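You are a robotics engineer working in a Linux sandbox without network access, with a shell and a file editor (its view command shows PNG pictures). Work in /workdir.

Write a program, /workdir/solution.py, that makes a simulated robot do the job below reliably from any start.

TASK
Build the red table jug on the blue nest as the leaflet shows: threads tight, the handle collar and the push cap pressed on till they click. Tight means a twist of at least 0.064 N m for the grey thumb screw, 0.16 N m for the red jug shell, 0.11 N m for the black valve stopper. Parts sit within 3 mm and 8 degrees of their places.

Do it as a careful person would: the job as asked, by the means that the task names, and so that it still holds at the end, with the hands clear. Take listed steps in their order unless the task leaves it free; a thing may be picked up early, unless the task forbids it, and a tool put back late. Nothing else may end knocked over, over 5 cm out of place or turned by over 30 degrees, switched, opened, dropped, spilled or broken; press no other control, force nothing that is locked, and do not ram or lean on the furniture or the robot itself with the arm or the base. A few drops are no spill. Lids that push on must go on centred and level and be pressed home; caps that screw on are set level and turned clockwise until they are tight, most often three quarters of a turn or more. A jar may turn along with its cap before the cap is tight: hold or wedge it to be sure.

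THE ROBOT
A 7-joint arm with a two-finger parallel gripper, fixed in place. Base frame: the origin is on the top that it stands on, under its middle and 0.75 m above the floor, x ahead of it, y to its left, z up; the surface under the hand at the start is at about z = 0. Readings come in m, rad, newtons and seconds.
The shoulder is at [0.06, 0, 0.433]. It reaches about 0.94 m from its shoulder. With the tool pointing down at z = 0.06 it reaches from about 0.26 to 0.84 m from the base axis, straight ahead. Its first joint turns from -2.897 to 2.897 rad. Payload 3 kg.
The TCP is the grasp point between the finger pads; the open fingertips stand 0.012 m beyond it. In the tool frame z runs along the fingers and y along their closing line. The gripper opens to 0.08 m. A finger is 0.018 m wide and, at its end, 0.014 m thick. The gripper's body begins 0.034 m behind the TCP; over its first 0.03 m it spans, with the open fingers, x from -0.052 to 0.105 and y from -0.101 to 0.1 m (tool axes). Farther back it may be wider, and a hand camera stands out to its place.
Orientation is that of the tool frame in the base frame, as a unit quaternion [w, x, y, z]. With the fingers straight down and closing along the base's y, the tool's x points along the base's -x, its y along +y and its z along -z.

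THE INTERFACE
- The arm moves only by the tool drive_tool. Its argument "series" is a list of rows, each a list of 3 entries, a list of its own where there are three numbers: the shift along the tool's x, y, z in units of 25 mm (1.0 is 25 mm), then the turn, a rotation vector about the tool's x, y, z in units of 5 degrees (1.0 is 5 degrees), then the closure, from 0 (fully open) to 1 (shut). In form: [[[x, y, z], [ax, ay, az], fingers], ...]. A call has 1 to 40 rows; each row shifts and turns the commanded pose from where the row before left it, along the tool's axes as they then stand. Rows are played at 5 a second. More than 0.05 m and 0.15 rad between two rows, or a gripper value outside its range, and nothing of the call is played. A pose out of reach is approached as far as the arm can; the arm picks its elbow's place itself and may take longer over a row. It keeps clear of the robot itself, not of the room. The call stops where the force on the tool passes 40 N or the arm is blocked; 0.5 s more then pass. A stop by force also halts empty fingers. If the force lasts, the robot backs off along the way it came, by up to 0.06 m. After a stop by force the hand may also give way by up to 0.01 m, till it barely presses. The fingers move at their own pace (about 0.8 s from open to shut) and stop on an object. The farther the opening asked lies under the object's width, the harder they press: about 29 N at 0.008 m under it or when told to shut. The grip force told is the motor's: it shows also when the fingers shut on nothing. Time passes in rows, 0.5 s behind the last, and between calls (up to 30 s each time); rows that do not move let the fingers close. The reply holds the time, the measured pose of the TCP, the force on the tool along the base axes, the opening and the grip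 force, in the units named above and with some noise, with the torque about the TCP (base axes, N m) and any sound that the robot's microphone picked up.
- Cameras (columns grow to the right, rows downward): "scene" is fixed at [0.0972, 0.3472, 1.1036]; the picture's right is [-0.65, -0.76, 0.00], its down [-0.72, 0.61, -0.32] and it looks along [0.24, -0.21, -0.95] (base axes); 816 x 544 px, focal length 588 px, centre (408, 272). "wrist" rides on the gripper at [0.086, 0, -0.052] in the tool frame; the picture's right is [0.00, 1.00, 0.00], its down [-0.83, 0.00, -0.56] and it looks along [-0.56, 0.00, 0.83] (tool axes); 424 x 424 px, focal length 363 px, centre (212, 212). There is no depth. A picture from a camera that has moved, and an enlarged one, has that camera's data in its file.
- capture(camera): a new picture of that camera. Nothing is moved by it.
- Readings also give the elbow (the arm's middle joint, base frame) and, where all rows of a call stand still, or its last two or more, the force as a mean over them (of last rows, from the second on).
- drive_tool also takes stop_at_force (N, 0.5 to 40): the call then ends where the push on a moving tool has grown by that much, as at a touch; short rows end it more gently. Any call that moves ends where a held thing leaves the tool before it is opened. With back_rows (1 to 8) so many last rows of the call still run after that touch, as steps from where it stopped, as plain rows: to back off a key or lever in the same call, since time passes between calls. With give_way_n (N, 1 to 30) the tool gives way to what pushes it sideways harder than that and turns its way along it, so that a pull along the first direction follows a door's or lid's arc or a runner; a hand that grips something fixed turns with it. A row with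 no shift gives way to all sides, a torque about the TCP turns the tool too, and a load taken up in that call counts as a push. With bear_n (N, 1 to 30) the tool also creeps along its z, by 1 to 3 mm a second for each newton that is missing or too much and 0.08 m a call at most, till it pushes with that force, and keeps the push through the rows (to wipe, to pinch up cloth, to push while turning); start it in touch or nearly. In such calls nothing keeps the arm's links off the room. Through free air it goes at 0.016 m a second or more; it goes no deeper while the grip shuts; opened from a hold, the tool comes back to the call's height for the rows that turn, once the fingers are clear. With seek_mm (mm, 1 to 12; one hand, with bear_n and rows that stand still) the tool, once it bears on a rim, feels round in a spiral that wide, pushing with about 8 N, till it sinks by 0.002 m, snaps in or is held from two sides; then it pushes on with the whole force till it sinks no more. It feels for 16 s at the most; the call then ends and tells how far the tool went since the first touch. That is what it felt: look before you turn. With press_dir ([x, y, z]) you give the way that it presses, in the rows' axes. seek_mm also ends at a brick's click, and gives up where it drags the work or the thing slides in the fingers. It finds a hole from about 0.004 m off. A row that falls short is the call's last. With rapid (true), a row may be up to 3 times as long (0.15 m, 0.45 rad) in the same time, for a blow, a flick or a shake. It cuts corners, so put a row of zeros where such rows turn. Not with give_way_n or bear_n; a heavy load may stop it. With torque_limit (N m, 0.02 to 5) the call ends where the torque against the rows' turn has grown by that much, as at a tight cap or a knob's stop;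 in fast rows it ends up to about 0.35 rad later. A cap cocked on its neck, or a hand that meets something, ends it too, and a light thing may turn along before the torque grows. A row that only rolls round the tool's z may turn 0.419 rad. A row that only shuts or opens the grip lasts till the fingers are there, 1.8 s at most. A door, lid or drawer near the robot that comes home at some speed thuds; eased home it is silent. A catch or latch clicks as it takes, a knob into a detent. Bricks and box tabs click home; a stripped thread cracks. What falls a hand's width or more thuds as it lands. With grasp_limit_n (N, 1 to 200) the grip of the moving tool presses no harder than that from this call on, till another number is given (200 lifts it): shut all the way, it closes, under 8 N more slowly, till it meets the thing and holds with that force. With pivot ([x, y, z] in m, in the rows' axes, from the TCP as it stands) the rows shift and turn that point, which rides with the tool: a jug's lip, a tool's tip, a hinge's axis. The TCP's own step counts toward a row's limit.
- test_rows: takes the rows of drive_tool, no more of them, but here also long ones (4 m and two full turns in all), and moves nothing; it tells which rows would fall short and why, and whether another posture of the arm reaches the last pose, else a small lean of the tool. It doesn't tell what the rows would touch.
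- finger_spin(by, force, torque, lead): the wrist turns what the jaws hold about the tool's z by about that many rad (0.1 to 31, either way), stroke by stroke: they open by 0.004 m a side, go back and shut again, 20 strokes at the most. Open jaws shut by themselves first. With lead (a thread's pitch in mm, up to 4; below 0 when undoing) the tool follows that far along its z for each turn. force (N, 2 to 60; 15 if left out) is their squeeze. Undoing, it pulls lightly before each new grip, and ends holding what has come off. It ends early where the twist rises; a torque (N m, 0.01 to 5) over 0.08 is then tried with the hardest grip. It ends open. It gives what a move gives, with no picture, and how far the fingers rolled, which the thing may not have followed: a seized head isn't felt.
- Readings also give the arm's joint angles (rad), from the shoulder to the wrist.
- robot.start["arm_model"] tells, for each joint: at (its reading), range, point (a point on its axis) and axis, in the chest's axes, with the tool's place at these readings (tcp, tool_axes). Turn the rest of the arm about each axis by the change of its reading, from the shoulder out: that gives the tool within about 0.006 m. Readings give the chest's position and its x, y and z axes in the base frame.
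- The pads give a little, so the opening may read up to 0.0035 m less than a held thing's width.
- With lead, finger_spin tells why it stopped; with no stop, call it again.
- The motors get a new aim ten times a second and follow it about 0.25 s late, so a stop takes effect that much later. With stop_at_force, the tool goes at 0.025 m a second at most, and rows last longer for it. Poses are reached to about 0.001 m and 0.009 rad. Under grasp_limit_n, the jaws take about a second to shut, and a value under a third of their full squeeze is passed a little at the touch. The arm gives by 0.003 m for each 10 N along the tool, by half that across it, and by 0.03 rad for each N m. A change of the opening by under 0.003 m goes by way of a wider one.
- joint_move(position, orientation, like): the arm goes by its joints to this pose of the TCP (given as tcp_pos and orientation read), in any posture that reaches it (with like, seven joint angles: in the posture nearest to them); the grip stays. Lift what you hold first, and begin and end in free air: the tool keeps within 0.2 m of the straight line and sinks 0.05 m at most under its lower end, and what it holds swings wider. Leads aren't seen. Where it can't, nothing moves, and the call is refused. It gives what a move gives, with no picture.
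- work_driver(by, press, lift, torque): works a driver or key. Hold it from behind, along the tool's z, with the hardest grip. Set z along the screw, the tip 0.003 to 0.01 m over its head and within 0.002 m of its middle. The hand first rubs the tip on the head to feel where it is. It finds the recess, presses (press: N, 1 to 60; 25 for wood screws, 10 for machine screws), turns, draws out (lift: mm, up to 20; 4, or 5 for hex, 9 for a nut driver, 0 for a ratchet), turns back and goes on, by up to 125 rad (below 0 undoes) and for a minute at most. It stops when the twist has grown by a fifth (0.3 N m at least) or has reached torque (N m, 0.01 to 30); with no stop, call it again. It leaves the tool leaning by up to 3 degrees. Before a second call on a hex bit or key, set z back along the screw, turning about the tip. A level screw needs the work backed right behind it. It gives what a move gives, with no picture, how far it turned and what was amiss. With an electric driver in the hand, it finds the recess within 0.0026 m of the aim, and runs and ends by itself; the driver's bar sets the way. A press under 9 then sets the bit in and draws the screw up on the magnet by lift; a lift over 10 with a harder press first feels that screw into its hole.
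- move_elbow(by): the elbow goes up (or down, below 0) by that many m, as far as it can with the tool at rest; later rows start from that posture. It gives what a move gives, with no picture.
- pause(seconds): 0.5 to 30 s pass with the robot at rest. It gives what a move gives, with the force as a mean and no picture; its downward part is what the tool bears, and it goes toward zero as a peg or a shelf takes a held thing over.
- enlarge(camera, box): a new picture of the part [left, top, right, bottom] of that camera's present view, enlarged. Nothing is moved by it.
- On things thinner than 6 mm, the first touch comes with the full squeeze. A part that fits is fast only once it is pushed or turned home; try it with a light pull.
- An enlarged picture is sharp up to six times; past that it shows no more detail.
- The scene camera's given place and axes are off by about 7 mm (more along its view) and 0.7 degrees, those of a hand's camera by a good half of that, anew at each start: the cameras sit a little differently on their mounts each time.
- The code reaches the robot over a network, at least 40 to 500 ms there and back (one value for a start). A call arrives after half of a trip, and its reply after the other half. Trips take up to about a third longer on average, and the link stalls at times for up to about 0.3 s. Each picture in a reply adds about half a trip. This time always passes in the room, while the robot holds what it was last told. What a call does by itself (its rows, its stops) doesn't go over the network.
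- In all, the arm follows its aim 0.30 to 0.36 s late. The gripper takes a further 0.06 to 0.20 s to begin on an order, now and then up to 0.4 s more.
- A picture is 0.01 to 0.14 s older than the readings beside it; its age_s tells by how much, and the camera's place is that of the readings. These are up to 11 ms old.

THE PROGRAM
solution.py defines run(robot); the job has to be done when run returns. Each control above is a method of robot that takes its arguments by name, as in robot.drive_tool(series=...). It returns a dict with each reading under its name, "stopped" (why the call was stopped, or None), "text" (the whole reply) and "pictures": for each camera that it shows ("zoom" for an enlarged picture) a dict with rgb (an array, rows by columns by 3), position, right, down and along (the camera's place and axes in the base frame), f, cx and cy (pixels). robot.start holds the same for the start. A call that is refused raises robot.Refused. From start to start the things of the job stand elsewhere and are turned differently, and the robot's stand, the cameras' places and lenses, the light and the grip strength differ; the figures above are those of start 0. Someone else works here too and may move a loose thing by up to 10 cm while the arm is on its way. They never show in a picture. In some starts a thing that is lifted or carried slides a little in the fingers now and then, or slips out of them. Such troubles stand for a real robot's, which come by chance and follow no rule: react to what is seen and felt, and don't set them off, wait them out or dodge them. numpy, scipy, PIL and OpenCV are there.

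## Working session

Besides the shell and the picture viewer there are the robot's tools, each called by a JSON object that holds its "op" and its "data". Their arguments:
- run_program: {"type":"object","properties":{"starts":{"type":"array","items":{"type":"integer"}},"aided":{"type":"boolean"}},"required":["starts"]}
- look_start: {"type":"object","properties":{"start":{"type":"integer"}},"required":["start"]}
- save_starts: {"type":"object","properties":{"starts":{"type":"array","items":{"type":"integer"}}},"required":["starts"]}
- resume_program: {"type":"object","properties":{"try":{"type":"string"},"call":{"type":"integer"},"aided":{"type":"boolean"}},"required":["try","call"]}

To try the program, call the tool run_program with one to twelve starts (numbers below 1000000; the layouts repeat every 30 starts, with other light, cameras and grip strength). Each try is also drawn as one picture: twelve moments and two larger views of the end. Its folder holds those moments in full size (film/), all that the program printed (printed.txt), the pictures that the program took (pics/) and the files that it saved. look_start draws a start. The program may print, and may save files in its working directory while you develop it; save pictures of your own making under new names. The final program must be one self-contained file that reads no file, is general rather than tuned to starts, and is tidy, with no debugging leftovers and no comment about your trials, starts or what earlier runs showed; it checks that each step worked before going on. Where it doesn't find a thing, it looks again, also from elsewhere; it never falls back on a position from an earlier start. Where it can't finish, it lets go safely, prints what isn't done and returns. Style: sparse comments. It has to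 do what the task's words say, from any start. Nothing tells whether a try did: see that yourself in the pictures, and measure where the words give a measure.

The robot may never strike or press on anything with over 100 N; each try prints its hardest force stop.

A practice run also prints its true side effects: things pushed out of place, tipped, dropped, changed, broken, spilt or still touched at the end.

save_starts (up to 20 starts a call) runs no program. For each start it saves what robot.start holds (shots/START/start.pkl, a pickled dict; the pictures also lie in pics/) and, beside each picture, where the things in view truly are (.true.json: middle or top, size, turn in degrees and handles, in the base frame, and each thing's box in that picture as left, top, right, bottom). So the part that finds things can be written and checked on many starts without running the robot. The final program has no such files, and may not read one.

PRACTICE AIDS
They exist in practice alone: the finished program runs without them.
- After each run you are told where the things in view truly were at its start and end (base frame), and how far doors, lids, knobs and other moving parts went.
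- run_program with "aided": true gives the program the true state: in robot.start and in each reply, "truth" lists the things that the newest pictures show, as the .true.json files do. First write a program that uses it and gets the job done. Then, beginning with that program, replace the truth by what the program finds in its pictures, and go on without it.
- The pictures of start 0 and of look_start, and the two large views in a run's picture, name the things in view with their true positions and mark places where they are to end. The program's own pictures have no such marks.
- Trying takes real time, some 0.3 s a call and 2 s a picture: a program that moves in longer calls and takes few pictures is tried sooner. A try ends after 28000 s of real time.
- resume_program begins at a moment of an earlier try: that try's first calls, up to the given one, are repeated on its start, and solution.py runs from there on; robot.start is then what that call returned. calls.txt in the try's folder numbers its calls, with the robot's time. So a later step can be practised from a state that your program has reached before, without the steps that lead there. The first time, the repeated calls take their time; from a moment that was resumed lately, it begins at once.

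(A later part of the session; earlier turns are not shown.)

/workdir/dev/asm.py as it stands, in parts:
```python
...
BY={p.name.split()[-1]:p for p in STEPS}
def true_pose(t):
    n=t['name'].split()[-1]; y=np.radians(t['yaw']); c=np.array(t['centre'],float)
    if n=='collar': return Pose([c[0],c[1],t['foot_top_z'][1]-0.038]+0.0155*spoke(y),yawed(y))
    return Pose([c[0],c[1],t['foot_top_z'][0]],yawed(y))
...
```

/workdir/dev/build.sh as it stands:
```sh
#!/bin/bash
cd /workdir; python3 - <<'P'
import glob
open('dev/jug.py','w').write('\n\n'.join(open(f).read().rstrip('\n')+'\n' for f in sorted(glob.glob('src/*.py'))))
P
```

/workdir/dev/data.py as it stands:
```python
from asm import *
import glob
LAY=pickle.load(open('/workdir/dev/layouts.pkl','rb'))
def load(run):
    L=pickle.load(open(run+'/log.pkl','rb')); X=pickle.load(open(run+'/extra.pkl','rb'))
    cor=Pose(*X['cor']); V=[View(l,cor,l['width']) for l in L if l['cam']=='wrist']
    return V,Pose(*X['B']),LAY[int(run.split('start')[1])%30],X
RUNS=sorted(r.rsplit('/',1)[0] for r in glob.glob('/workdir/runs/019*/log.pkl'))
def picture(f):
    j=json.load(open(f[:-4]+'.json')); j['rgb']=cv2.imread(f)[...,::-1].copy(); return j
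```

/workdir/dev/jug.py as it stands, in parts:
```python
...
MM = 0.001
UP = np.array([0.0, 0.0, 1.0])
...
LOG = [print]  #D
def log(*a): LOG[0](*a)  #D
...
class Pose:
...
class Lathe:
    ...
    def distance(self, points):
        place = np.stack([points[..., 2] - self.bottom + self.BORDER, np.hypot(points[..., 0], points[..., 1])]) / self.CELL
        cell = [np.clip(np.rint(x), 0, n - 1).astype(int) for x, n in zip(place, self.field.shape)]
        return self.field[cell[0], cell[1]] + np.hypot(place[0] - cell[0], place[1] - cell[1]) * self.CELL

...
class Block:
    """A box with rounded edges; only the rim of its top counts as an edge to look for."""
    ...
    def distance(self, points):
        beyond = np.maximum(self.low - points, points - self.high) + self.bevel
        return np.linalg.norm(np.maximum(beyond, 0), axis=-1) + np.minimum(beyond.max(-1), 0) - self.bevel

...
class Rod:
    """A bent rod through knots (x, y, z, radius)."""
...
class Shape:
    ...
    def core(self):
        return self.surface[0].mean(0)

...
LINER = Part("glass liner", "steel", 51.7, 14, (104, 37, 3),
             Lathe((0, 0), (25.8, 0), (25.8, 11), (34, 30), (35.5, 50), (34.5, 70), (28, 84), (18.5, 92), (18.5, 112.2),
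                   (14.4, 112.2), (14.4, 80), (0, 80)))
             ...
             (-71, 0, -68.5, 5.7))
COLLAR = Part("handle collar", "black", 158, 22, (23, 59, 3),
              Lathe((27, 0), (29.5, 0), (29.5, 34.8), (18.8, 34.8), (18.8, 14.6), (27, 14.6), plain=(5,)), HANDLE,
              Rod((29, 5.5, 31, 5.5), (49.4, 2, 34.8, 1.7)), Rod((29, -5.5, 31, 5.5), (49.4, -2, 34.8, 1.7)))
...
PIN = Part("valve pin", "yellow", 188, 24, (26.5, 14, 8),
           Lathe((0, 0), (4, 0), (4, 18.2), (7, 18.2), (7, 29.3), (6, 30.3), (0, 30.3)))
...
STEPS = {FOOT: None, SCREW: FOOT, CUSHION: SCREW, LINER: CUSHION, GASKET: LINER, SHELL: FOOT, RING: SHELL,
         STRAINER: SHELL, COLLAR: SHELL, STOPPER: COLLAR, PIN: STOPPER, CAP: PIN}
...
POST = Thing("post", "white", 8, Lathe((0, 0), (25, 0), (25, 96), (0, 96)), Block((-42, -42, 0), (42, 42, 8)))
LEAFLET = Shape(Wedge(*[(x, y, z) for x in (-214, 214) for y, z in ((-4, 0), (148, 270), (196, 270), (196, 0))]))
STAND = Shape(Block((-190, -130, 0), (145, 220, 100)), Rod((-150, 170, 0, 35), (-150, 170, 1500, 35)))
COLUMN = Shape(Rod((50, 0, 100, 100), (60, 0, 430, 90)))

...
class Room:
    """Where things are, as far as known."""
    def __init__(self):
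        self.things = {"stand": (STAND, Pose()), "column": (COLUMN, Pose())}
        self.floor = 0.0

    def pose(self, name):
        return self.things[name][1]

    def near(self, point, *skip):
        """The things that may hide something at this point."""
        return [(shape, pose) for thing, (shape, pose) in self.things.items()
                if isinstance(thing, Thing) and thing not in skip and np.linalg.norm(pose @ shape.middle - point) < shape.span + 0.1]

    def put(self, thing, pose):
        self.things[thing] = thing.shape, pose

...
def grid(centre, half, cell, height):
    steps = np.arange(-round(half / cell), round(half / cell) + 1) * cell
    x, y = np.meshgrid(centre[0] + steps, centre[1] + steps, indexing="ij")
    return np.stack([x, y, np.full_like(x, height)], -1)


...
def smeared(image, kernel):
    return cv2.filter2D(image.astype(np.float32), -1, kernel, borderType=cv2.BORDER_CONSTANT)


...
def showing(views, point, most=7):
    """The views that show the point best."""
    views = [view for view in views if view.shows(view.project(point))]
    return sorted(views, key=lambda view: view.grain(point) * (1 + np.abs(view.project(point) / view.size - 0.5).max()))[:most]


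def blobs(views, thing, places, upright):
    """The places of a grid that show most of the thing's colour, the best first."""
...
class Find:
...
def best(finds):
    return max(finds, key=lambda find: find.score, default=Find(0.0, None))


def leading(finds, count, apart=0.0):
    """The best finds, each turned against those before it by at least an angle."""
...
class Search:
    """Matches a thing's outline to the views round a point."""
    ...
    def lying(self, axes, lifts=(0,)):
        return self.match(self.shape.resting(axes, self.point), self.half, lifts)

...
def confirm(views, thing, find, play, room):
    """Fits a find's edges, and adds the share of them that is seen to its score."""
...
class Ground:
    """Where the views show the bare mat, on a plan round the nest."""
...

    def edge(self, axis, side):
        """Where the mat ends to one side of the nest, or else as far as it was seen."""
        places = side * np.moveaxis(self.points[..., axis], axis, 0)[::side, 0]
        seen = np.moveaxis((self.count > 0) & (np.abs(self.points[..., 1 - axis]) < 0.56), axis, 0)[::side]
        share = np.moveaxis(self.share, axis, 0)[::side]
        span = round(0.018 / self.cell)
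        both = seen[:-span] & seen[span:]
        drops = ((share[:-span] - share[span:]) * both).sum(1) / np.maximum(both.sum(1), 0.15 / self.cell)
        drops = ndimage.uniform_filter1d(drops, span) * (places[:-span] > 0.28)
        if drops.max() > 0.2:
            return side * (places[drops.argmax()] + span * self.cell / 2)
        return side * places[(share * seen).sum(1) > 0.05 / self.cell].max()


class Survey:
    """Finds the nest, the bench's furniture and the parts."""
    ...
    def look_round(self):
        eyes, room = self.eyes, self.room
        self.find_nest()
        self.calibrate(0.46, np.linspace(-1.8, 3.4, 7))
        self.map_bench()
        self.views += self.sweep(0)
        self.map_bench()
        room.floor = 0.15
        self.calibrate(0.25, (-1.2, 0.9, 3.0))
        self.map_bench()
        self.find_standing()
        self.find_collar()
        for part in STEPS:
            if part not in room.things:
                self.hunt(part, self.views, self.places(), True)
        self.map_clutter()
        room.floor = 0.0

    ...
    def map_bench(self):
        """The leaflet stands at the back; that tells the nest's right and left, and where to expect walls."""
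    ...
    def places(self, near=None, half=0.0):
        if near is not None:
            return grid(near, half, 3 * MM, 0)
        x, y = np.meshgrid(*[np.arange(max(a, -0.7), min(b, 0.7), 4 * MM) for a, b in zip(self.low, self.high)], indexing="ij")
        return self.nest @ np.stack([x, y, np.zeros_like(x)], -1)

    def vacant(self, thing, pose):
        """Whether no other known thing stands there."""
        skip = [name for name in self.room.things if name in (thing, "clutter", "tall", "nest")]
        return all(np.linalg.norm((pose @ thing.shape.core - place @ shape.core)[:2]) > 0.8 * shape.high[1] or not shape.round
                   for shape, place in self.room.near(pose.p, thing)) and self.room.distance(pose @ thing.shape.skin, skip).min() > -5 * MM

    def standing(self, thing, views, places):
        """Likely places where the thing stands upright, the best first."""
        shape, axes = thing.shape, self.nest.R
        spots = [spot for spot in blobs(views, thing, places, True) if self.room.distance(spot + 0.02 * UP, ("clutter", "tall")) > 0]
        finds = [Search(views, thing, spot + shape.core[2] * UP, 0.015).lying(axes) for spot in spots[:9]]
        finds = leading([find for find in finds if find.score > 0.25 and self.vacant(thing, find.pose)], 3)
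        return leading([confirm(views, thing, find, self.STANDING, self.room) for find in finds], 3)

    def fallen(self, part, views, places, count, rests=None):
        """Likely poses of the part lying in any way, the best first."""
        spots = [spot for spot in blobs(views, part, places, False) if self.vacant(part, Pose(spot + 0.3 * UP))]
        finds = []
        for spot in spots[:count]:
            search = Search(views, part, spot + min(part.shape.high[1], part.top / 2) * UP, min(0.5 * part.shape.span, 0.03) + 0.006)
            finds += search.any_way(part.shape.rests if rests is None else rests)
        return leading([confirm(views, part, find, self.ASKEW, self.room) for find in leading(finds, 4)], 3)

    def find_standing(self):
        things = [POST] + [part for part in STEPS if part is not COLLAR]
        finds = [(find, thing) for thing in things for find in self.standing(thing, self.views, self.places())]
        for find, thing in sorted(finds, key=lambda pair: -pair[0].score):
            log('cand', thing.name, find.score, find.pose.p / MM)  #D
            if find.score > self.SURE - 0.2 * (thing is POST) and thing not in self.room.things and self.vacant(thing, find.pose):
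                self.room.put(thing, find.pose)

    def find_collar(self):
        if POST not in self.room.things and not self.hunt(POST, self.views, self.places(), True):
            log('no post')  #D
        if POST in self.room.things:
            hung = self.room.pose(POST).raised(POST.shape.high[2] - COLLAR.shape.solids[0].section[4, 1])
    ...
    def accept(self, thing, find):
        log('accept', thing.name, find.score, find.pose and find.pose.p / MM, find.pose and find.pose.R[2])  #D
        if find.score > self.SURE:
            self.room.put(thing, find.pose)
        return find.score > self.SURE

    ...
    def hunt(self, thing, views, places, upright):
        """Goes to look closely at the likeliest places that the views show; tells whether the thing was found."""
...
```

View /workdir/view/m.png

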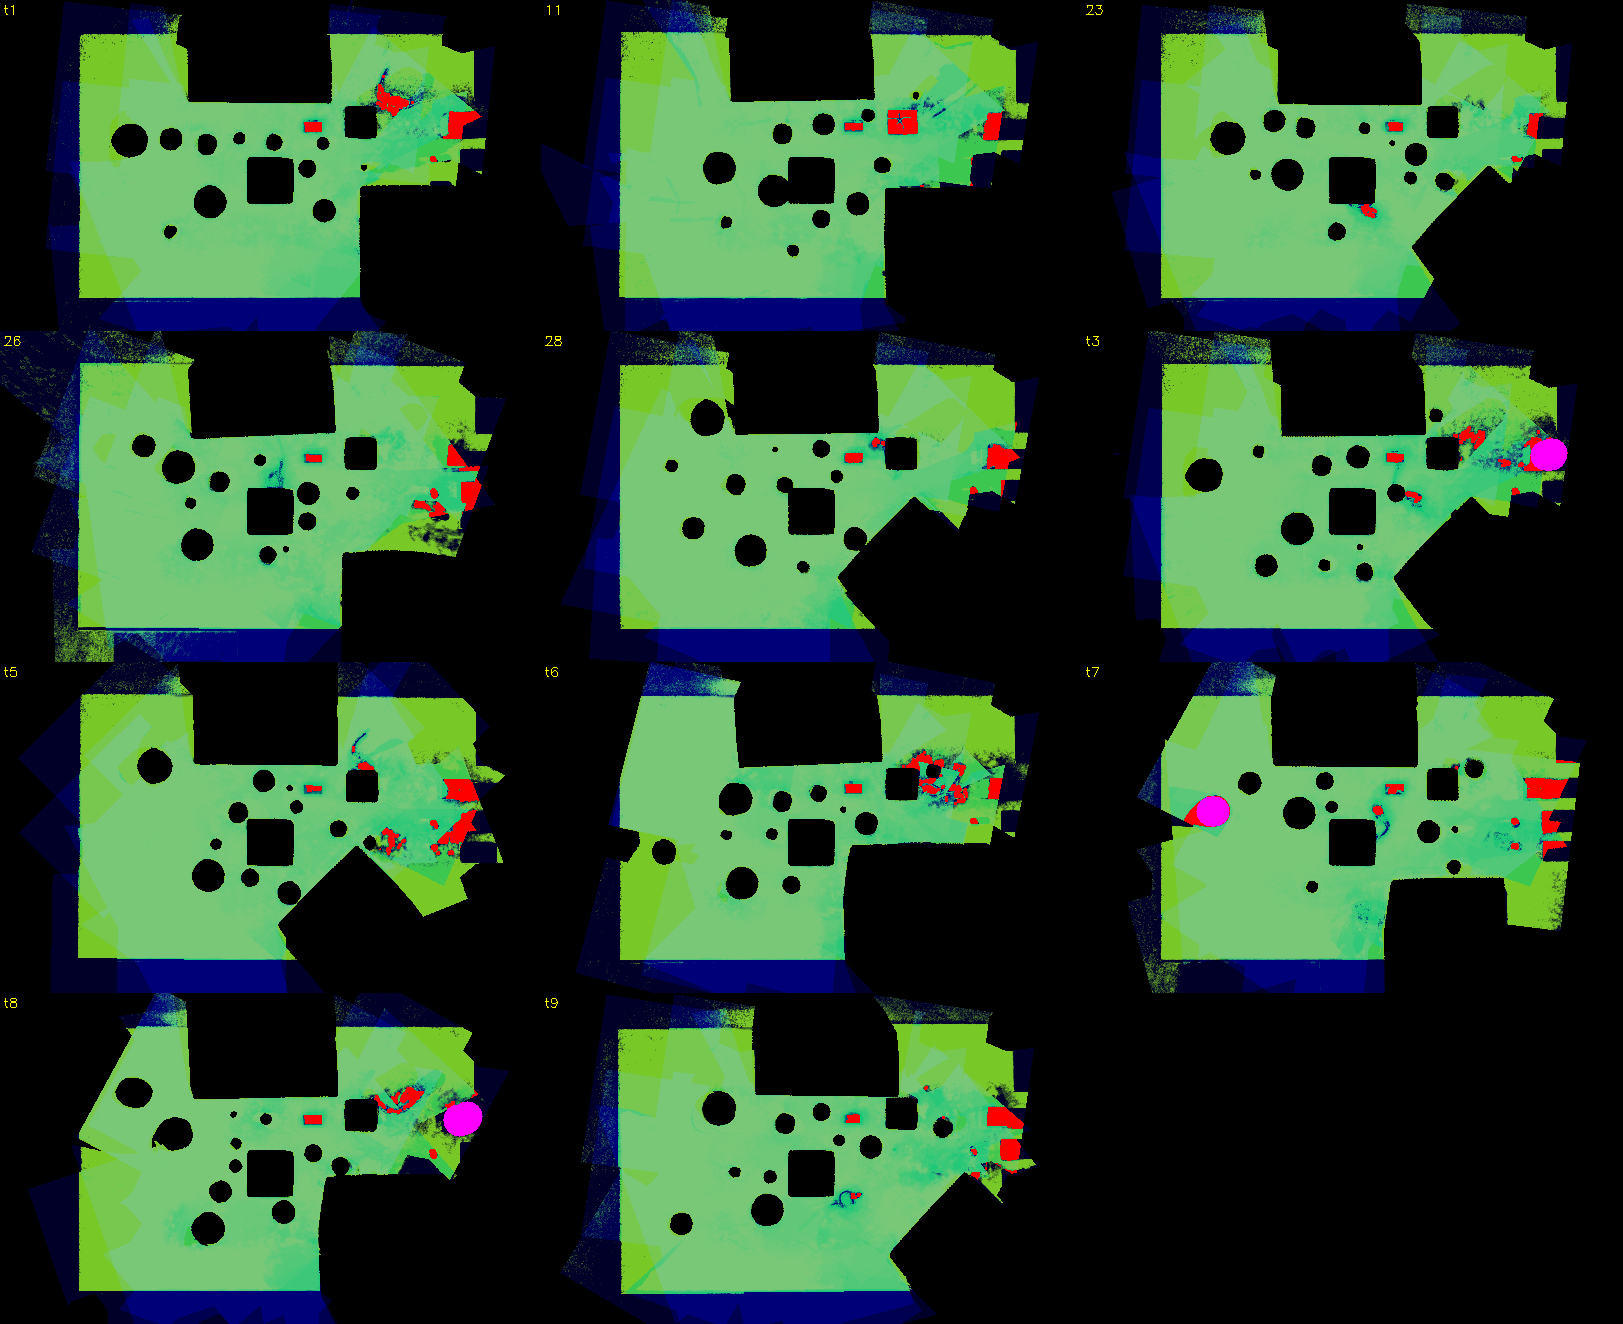

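```bash
cd /workdir; python3 - <<'P'
s=open('src/d_parts.py').read()
s=s.replace('''STAND = Shape(Block((-190, -130, 0), (145, 220, 100)), Rod((-150, 170, 0, 35), (-150, 170, 1500, 35)))
''','''STAND = Shape(Block((-190, -130, 0), (145, 220, 100)))
POLE = Shape(Rod((-150, 170, 0, 35), (-150, 170, 1500, 35)))
''')
open('src/d_parts.py','w').write(s)
s=open('src/e_plan.py').read()
s=s.replace('"stand": (STAND, Pose()), ','"stand": (STAND, Pose()), "pole": (POLE, Pose()), ')
open('src/e_plan.py','w').write(s)
P
dev/build.sh
cat > /tmp/a.py <<'P'
import sys; sys.path.insert(0,'/workdir/dev')
from data import *
import jug
jug.LOG[0]=lambda *a: 0
for k,p in ((7,LINER),(11,POST),(28,POST),(5,POST),(9,PIN)):
    V,B,T,X=load(f'runs/019_start{k}'); bal=np.median([v.balance for v in V],0)
    for v in V: v.balance[:2]=bal[:2]
    s=Survey.__new__(Survey); s.room=Room(); s.nest=B; s.views=V; s.map_bench()
    P=true_pose(T[p.name.split()[-1]]) if p is not POST else B@Pose([.27,.175,0])
    C=blobs(V,p,s.places(),True); d=np.linalg.norm(C-P.p,axis=1)
    print(k,P.p,d[:14].round(2),Search(V,p,P.p+p.shape.core[2]*UP,.015).lying(B.R).score,s.vacant(p,P),s.room.distance(P@p.shape.skin).min(),[(round(float(f.score),2),np.linalg.norm(f.pose.p-P.p).round(3)) for f in s.standing(p,V,s.places())])
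P
python3 /tmp/a.py; python3 - <<'P'
import pickle,numpy as np
D=pickle.load(open('/workdir/dev/layouts.pkl','rb'))
for k,T in D.items():
    for n,t in T.items():
        x,y=t['centre'][:2]; d=np.hypot(max(x-.145,-.19-x,0),max(y-.22,-.13-y,0))-t['size'][1]/2
        if d<.045: print(k,n,t['centre'],round(d,3))
P
```

```text
7 [0.055 0.296 0.   ] [0.   0.45 0.58 0.52 0.12 0.66 0.76 0.41 0.52 0.27 0.64 0.41 0.21 0.66] 0.4722968295768455 True 0.04 [(0.66, np.float64(0.581)), (0.65, np.float64(0.654)), (0.63, np.float64(0.453))]
11 [ 0.102 -0.332 -0.   ] [0.26 0.49 0.55 0.44 0.29 0.33 0.5  0.   0.36 0.25 0.18 0.14 0.32 0.28] 0.28581662611527875 True 0.04 [(0.69, np.float64(0.002)), (0.64, np.float64(0.286)), (0.42, np.float64(0.134))]
28 [ 0.268 -0.198 -0.001] [0.47 0.52 0.29 0.25 0.01 0.32 0.31 0.41 0.43 0.34 0.29 0.54 0.48 0.23] 0.5981217412387624 True 0.03126007215858273 [(1.07, np.float64(0.002)), (0.6, np.float64(0.283))]
5 [ 0.272 -0.27   0.002] [0.   0.23 0.47 0.29 0.31 0.3  0.41 0.4  0.49 0.49 0.16 0.21 0.23 0.42] 0.6028561158613724 True 0.03201399113027284 [(0.97, np.float64(0.008)), (0.6, np.float64(0.287)), (0.39, np.float64(0.137))]
9 [ 0.351 -0.038  0.   ] [0.01 0.51 0.52 0.23 0.38 0.58 0.56 0.5  0.57 0.58 0.66 0.52 0.74 0.09] 0.48637372476083257 True 0.04 [(0.85, np.float64(0.003)), (0.62, np.float64(0.508)), (0.53, np.float64(0.504))]
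5 ring [0.189, 0.113, 0.005] 0.014
5 strainer [0.129, -0.166, 0.023] 0.018
6 ring [0.212, 0.155, 0.005] 0.037
7 liner [0.055, 0.296, 0.056] 0.04
7 cap [0.183, 0.016, 0.009] 0.024
8 stopper [0.18, 0.162, 0.014] 0.011
23 stopper [0.214, -0.005, 0.014] 0.045
28 ring [0.185, 0.082, 0.005] 0.01
```

```bash
cd /workdir; python3 - <<'P'
s=open('src/h_survey.py').read()
s=s.replace('''    def edge(self''','''    def squares(self, half):
        """The places that look most like a square plate of this size."""
        reach = np.abs(grid((0, 0), half + 0.015, self.cell, 0)).max(-1)
        inside, around = reach < half, reach > half + self.cell
        taken = np.where(self.count > 0, 1 - self.mat, 0.4)
        scores = smeared(taken, (inside / inside.sum() - around / around.sum()).astype(np.float32))
        tops = (scores == ndimage.maximum_filter(scores, len(reach))) & (scores > 0.3)
        return leading([Find(score, self.frame @ Pose(point)) for score, point in zip(scores[tops], self.points[tops])], 4)

    def edge(self''')
s=s.replace('''        things = [POST] + [part for part in STEPS if part is not COLLAR]
        finds = [(find, thing) for thing in things for find in self.standing(thing, self.views, self.places())]
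        for find, thing in sorted(finds, key=lambda pair: -pair[0].score):
            log('cand', thing.name, find.score, find.pose.p / MM)  #D
            if find.score > self.SURE - 0.2 * (thing is POST) and thing not in self.room.things and self.vacant(thing, find.pose):
                self.room.put(thing, find.pose)

    def find_collar(self):
        if POST not in self.room.things and not self.hunt(POST, self.views, self.places(), True):
            log('no post')  #D
''','''        finds = [(find, part) for part in STEPS if part is not COLLAR for find in self.standing(part, self.views, self.places())]
        for find, part in sorted(finds, key=lambda pair: -pair[0].score):
            if find.score > self.SURE and part not in self.room.things and self.vacant(part, find.pose):
                self.accept(part, find)

    def find_post(self):
        squares = Ground(self.views, self.nest, 3 * MM, self.room).squares(POST.shape.high[0])
        self.accept(POST, best(confirm(self.views, POST, find, self.STANDING, self.room) for find in squares))

    def find_collar(self):
''')
s=s.replace('''        self.find_collar()
        for part in STEPS:
            if part not in room.things:
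                self.hunt(part, self.views, self.places(), True)
''','''        self.find_post()
        for part in STEPS:
            if part not in room.things and part is not COLLAR:
                self.hunt(part, self.views, self.places(), True)
        self.find_collar()
''')
s=s.replace('''        skip = [name for name in self.room.things if name in (thing, "clutter", "tall", "nest")]
        return all(np.linalg.norm((pose @ thing.shape.core - place @ shape.core)[:2]) > 0.8 * shape.high[1] or not shape.round
                   for shape, place in self.room.near(pose.p, thing)) and self.room.distance(pose @ thing.shape.skin, skip).min() > -5 * MM
''','''        return (all(np.linalg.norm((pose @ thing.shape.core - place @ shape.core)[:2]) > 0.9 * shape.solids[0].radius
                    for shape, place in self.room.near(pose.p, thing, COLLAR))
                and self.room.distance(pose @ thing.shape.skin, (thing, "clutter", "tall", "nest")).min() > -6 * MM)
''')
s=s.replace('''        spots = [spot for spot in blobs(views, part, places, False) if self.vacant(part, Pose(spot + 0.3 * UP))]
''','''        spots = [spot for spot in blobs(views, part, places, False) if self.room.distance(spot + 0.02 * UP, ("clutter", "tall")) > 0
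                 and self.vacant(part, Pose(spot + 0.5 * UP - part.shape.core))]
''')
s=s.replace('''for shape, place in self.room.near(pose.p, thing, COLLAR))''','''for shape, place in self.room.near(pose.p * [1, 1, 0], thing, COLLAR))''')
s=s.replace("self.room.distance(spot + 0.02 * UP, (\"clutter\", \"tall\")) > 0","self.room.distance(spot[None] + 0.02 * UP, (\"clutter\", \"tall\")) > 0")
open('src/h_survey.py','w').write(s)
P
dev/build.sh
cat > /tmp/a.py <<'P'
import sys; sys.path.insert(0,'/workdir/dev')
from data import *
import jug
jug.LOG[0]=lambda *a: (a[0]=='accept' and a[1] in('post','handle collar') or a[0] in('hunt','hung')) and print('   ',*a)
for r in RUNS[int(sys.argv[1])::2]:
    V,B,T,X=load(r); bal=np.median([v.balance for v in V],0)
    for v in V: v.balance[:2]=bal[:2]
    s=Survey.__new__(Survey); s.room=Room(); s.nest=B; s.views=V; s.map_bench()
    for n,p in BY.items():
        if p is not COLLAR: s.room.put(p,true_pose(T[n]))
    s.close_views=lambda t,p: showing(V,p.p,6)
    print(r[-2:],T['collar']['centre'],T['collar']['tilt']); t0=time.time(); s.find_post(); s.find_collar(); print('    t',round(time.time()-t0),s.room.pose(COLLAR).tilt*57.3 if COLLAR in s.room.things else None)
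P
export OMP_NUM_THREADS=1; python3 /tmp/a.py 0 > /tmp/o0 2>&1 & python3 /tmp/a.py 1 > /tmp/o1 2>&1; wait; cat /tmp/o0 /tmp/o1
```

```text
t1 [0.039, -0.428, 0.025] 91
    accept post 1.4142555371323557 [-191.174 -207.577    1.464] [0. 0. 1.]
    hung 0.0
    hunt handle collar False 1.1353607802155545 [  47.497 -400.733   25.32 ]
    accept handle collar 1.1677637571322004 [  27.659 -403.49    29.451] [ 0.323  0.946 -0.033]
    t 23 91.87758525333707
23 [0.332, 0.192, 0.032] 97
    accept post 1.3952611345670123 [ 340.04  -128.018   -2.274] [0. 0. 1.]
    hung 0.002369784804828027
    hunt handle collar False 1.298821908792715 [321.158 217.363  26.552]
    accept handle collar 1.333111979554507 [308.573 202.229  33.398] [ 0.195  0.973 -0.124]
    t 25 97.10550099124282
28 [0.301, -0.145, 0.015] 43
    accept post 1.372207769701842 [ 268.722 -197.527   -2.886] [-0.  0.  1.]
    hung 0.04575938607255618
    hunt handle collar False 0.8846761673771415 [ 317.675 -157.476   32.949]
    accept handle collar 1.1777741519893188 [ 326.292 -152.096   18.182] [-0.517  0.457  0.724]
    t 38 43.6347005139726
t5 [0.311, -0.348, 0.028] 86
    accept post 1.111528449789574 [ 272.836 -277.273    1.204] [-0.  0.  1.]
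    hung 0.054698543002208076
    hunt handle collar False 1.0987863288690725 [ 306.214 -318.208   31.295]
    accept handle collar 1.017414202665059 [ 294.638 -332.576   37.132] [ 0.435  0.9   -0.02 ]
    t 23 91.16468949974538
t7 [0.32, 0.261, 0.037] 108
    accept post 1.3649332504300757 [430.146  50.293  -0.573] [ 0. -0.  1.]
    hung 0.0122444167294923
    hunt handle collar False 1.1002599639436381 [333.331 239.015  28.74 ]
    accept handle collar 1.0872857046765376 [345.841 251.619  37.525] [ 0.449  0.858 -0.25 ]
    t 20 104.4603694635495
t9 [0.353, 0.181, 0.054] 180
    accept post 1.2298799830267477 [ 409.771 -129.099    0.93 ] [-0. -0.  1.]
    hung 0.012526481467134813
    hunt handle collar False 1.321495625894272 [354.866 183.976  28.749]
    accept handle collar 1.3282085177345362 [346.887 167.464  37.62 ] [ 0.006  0.001 -1.   ]
    t 23 179.68177229832338
11 [0.082, -0.33, 0.063] 0
    accept post 1.2468905348038701 [ 102.954 -330.453    0.266] [0. 0. 1.]
    hung 0.5082970360914867
    accept handle collar 1.003956027275045 [  99.584 -327.951   81.077] [-0.    -0.014  1.   ]
    t 6 0.7767498084129714
26 [0.345, -0.37, 0.058] 170
    accept post 1.2916064884815253 [ 100.33  -432.837   -0.068] [-0. -0.  1.]
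    hung 0.0039694617118905574
    hunt handle collar False 1.2410928446670626 [ 345.686 -366.138   32.983]
    accept handle collar 1.2723633522070719 [ 351.127 -350.592   44.687] [ 0.176 -0.057 -0.983]
    t 24 169.32691995796793
t3 [0.302, -0.034, 0.031] 96
    accept post 1.1450504602512621 [ 301.9   -167.123    1.643] [0. 0. 1.]
    hung -0.00031875873294969403
    hunt handle collar False 1.2410047172330558 [292.283 -10.833  29.289]
    accept handle collar 1.2328695482264158 [279.424 -25.801  34.322] [ 0.222  0.969 -0.113]
    t 24 96.50598247278589
t6 [0.359, -0.041, 0.025] 90
    accept post 1.3744932254539874 [330.38   49.744  -0.64 ] [0. 0. 1.]
    hung 0.04166358460982641
    hunt handle collar False 1.1915514114923482 [335.601 -25.007  24.918]
    accept handle collar 1.1944088866181533 [333.062 -45.619  28.669] [0.286 0.958 0.026]
    t 19 88.51908176007169
t8 [0.392, -0.005, 0.03] 99
    accept post 1.3422606816143063 [329.182  99.378  -1.492] [0. 0. 1.]
    hung 0.041774305350640244
    hunt handle collar False 1.2562802048253712 [374.243 -27.97   23.46 ]
    accept handle collar 1.2593638770564457 [392.645 -32.322  31.347] [ 0.344  0.928 -0.144]
    t 15 98.29401454175739
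```

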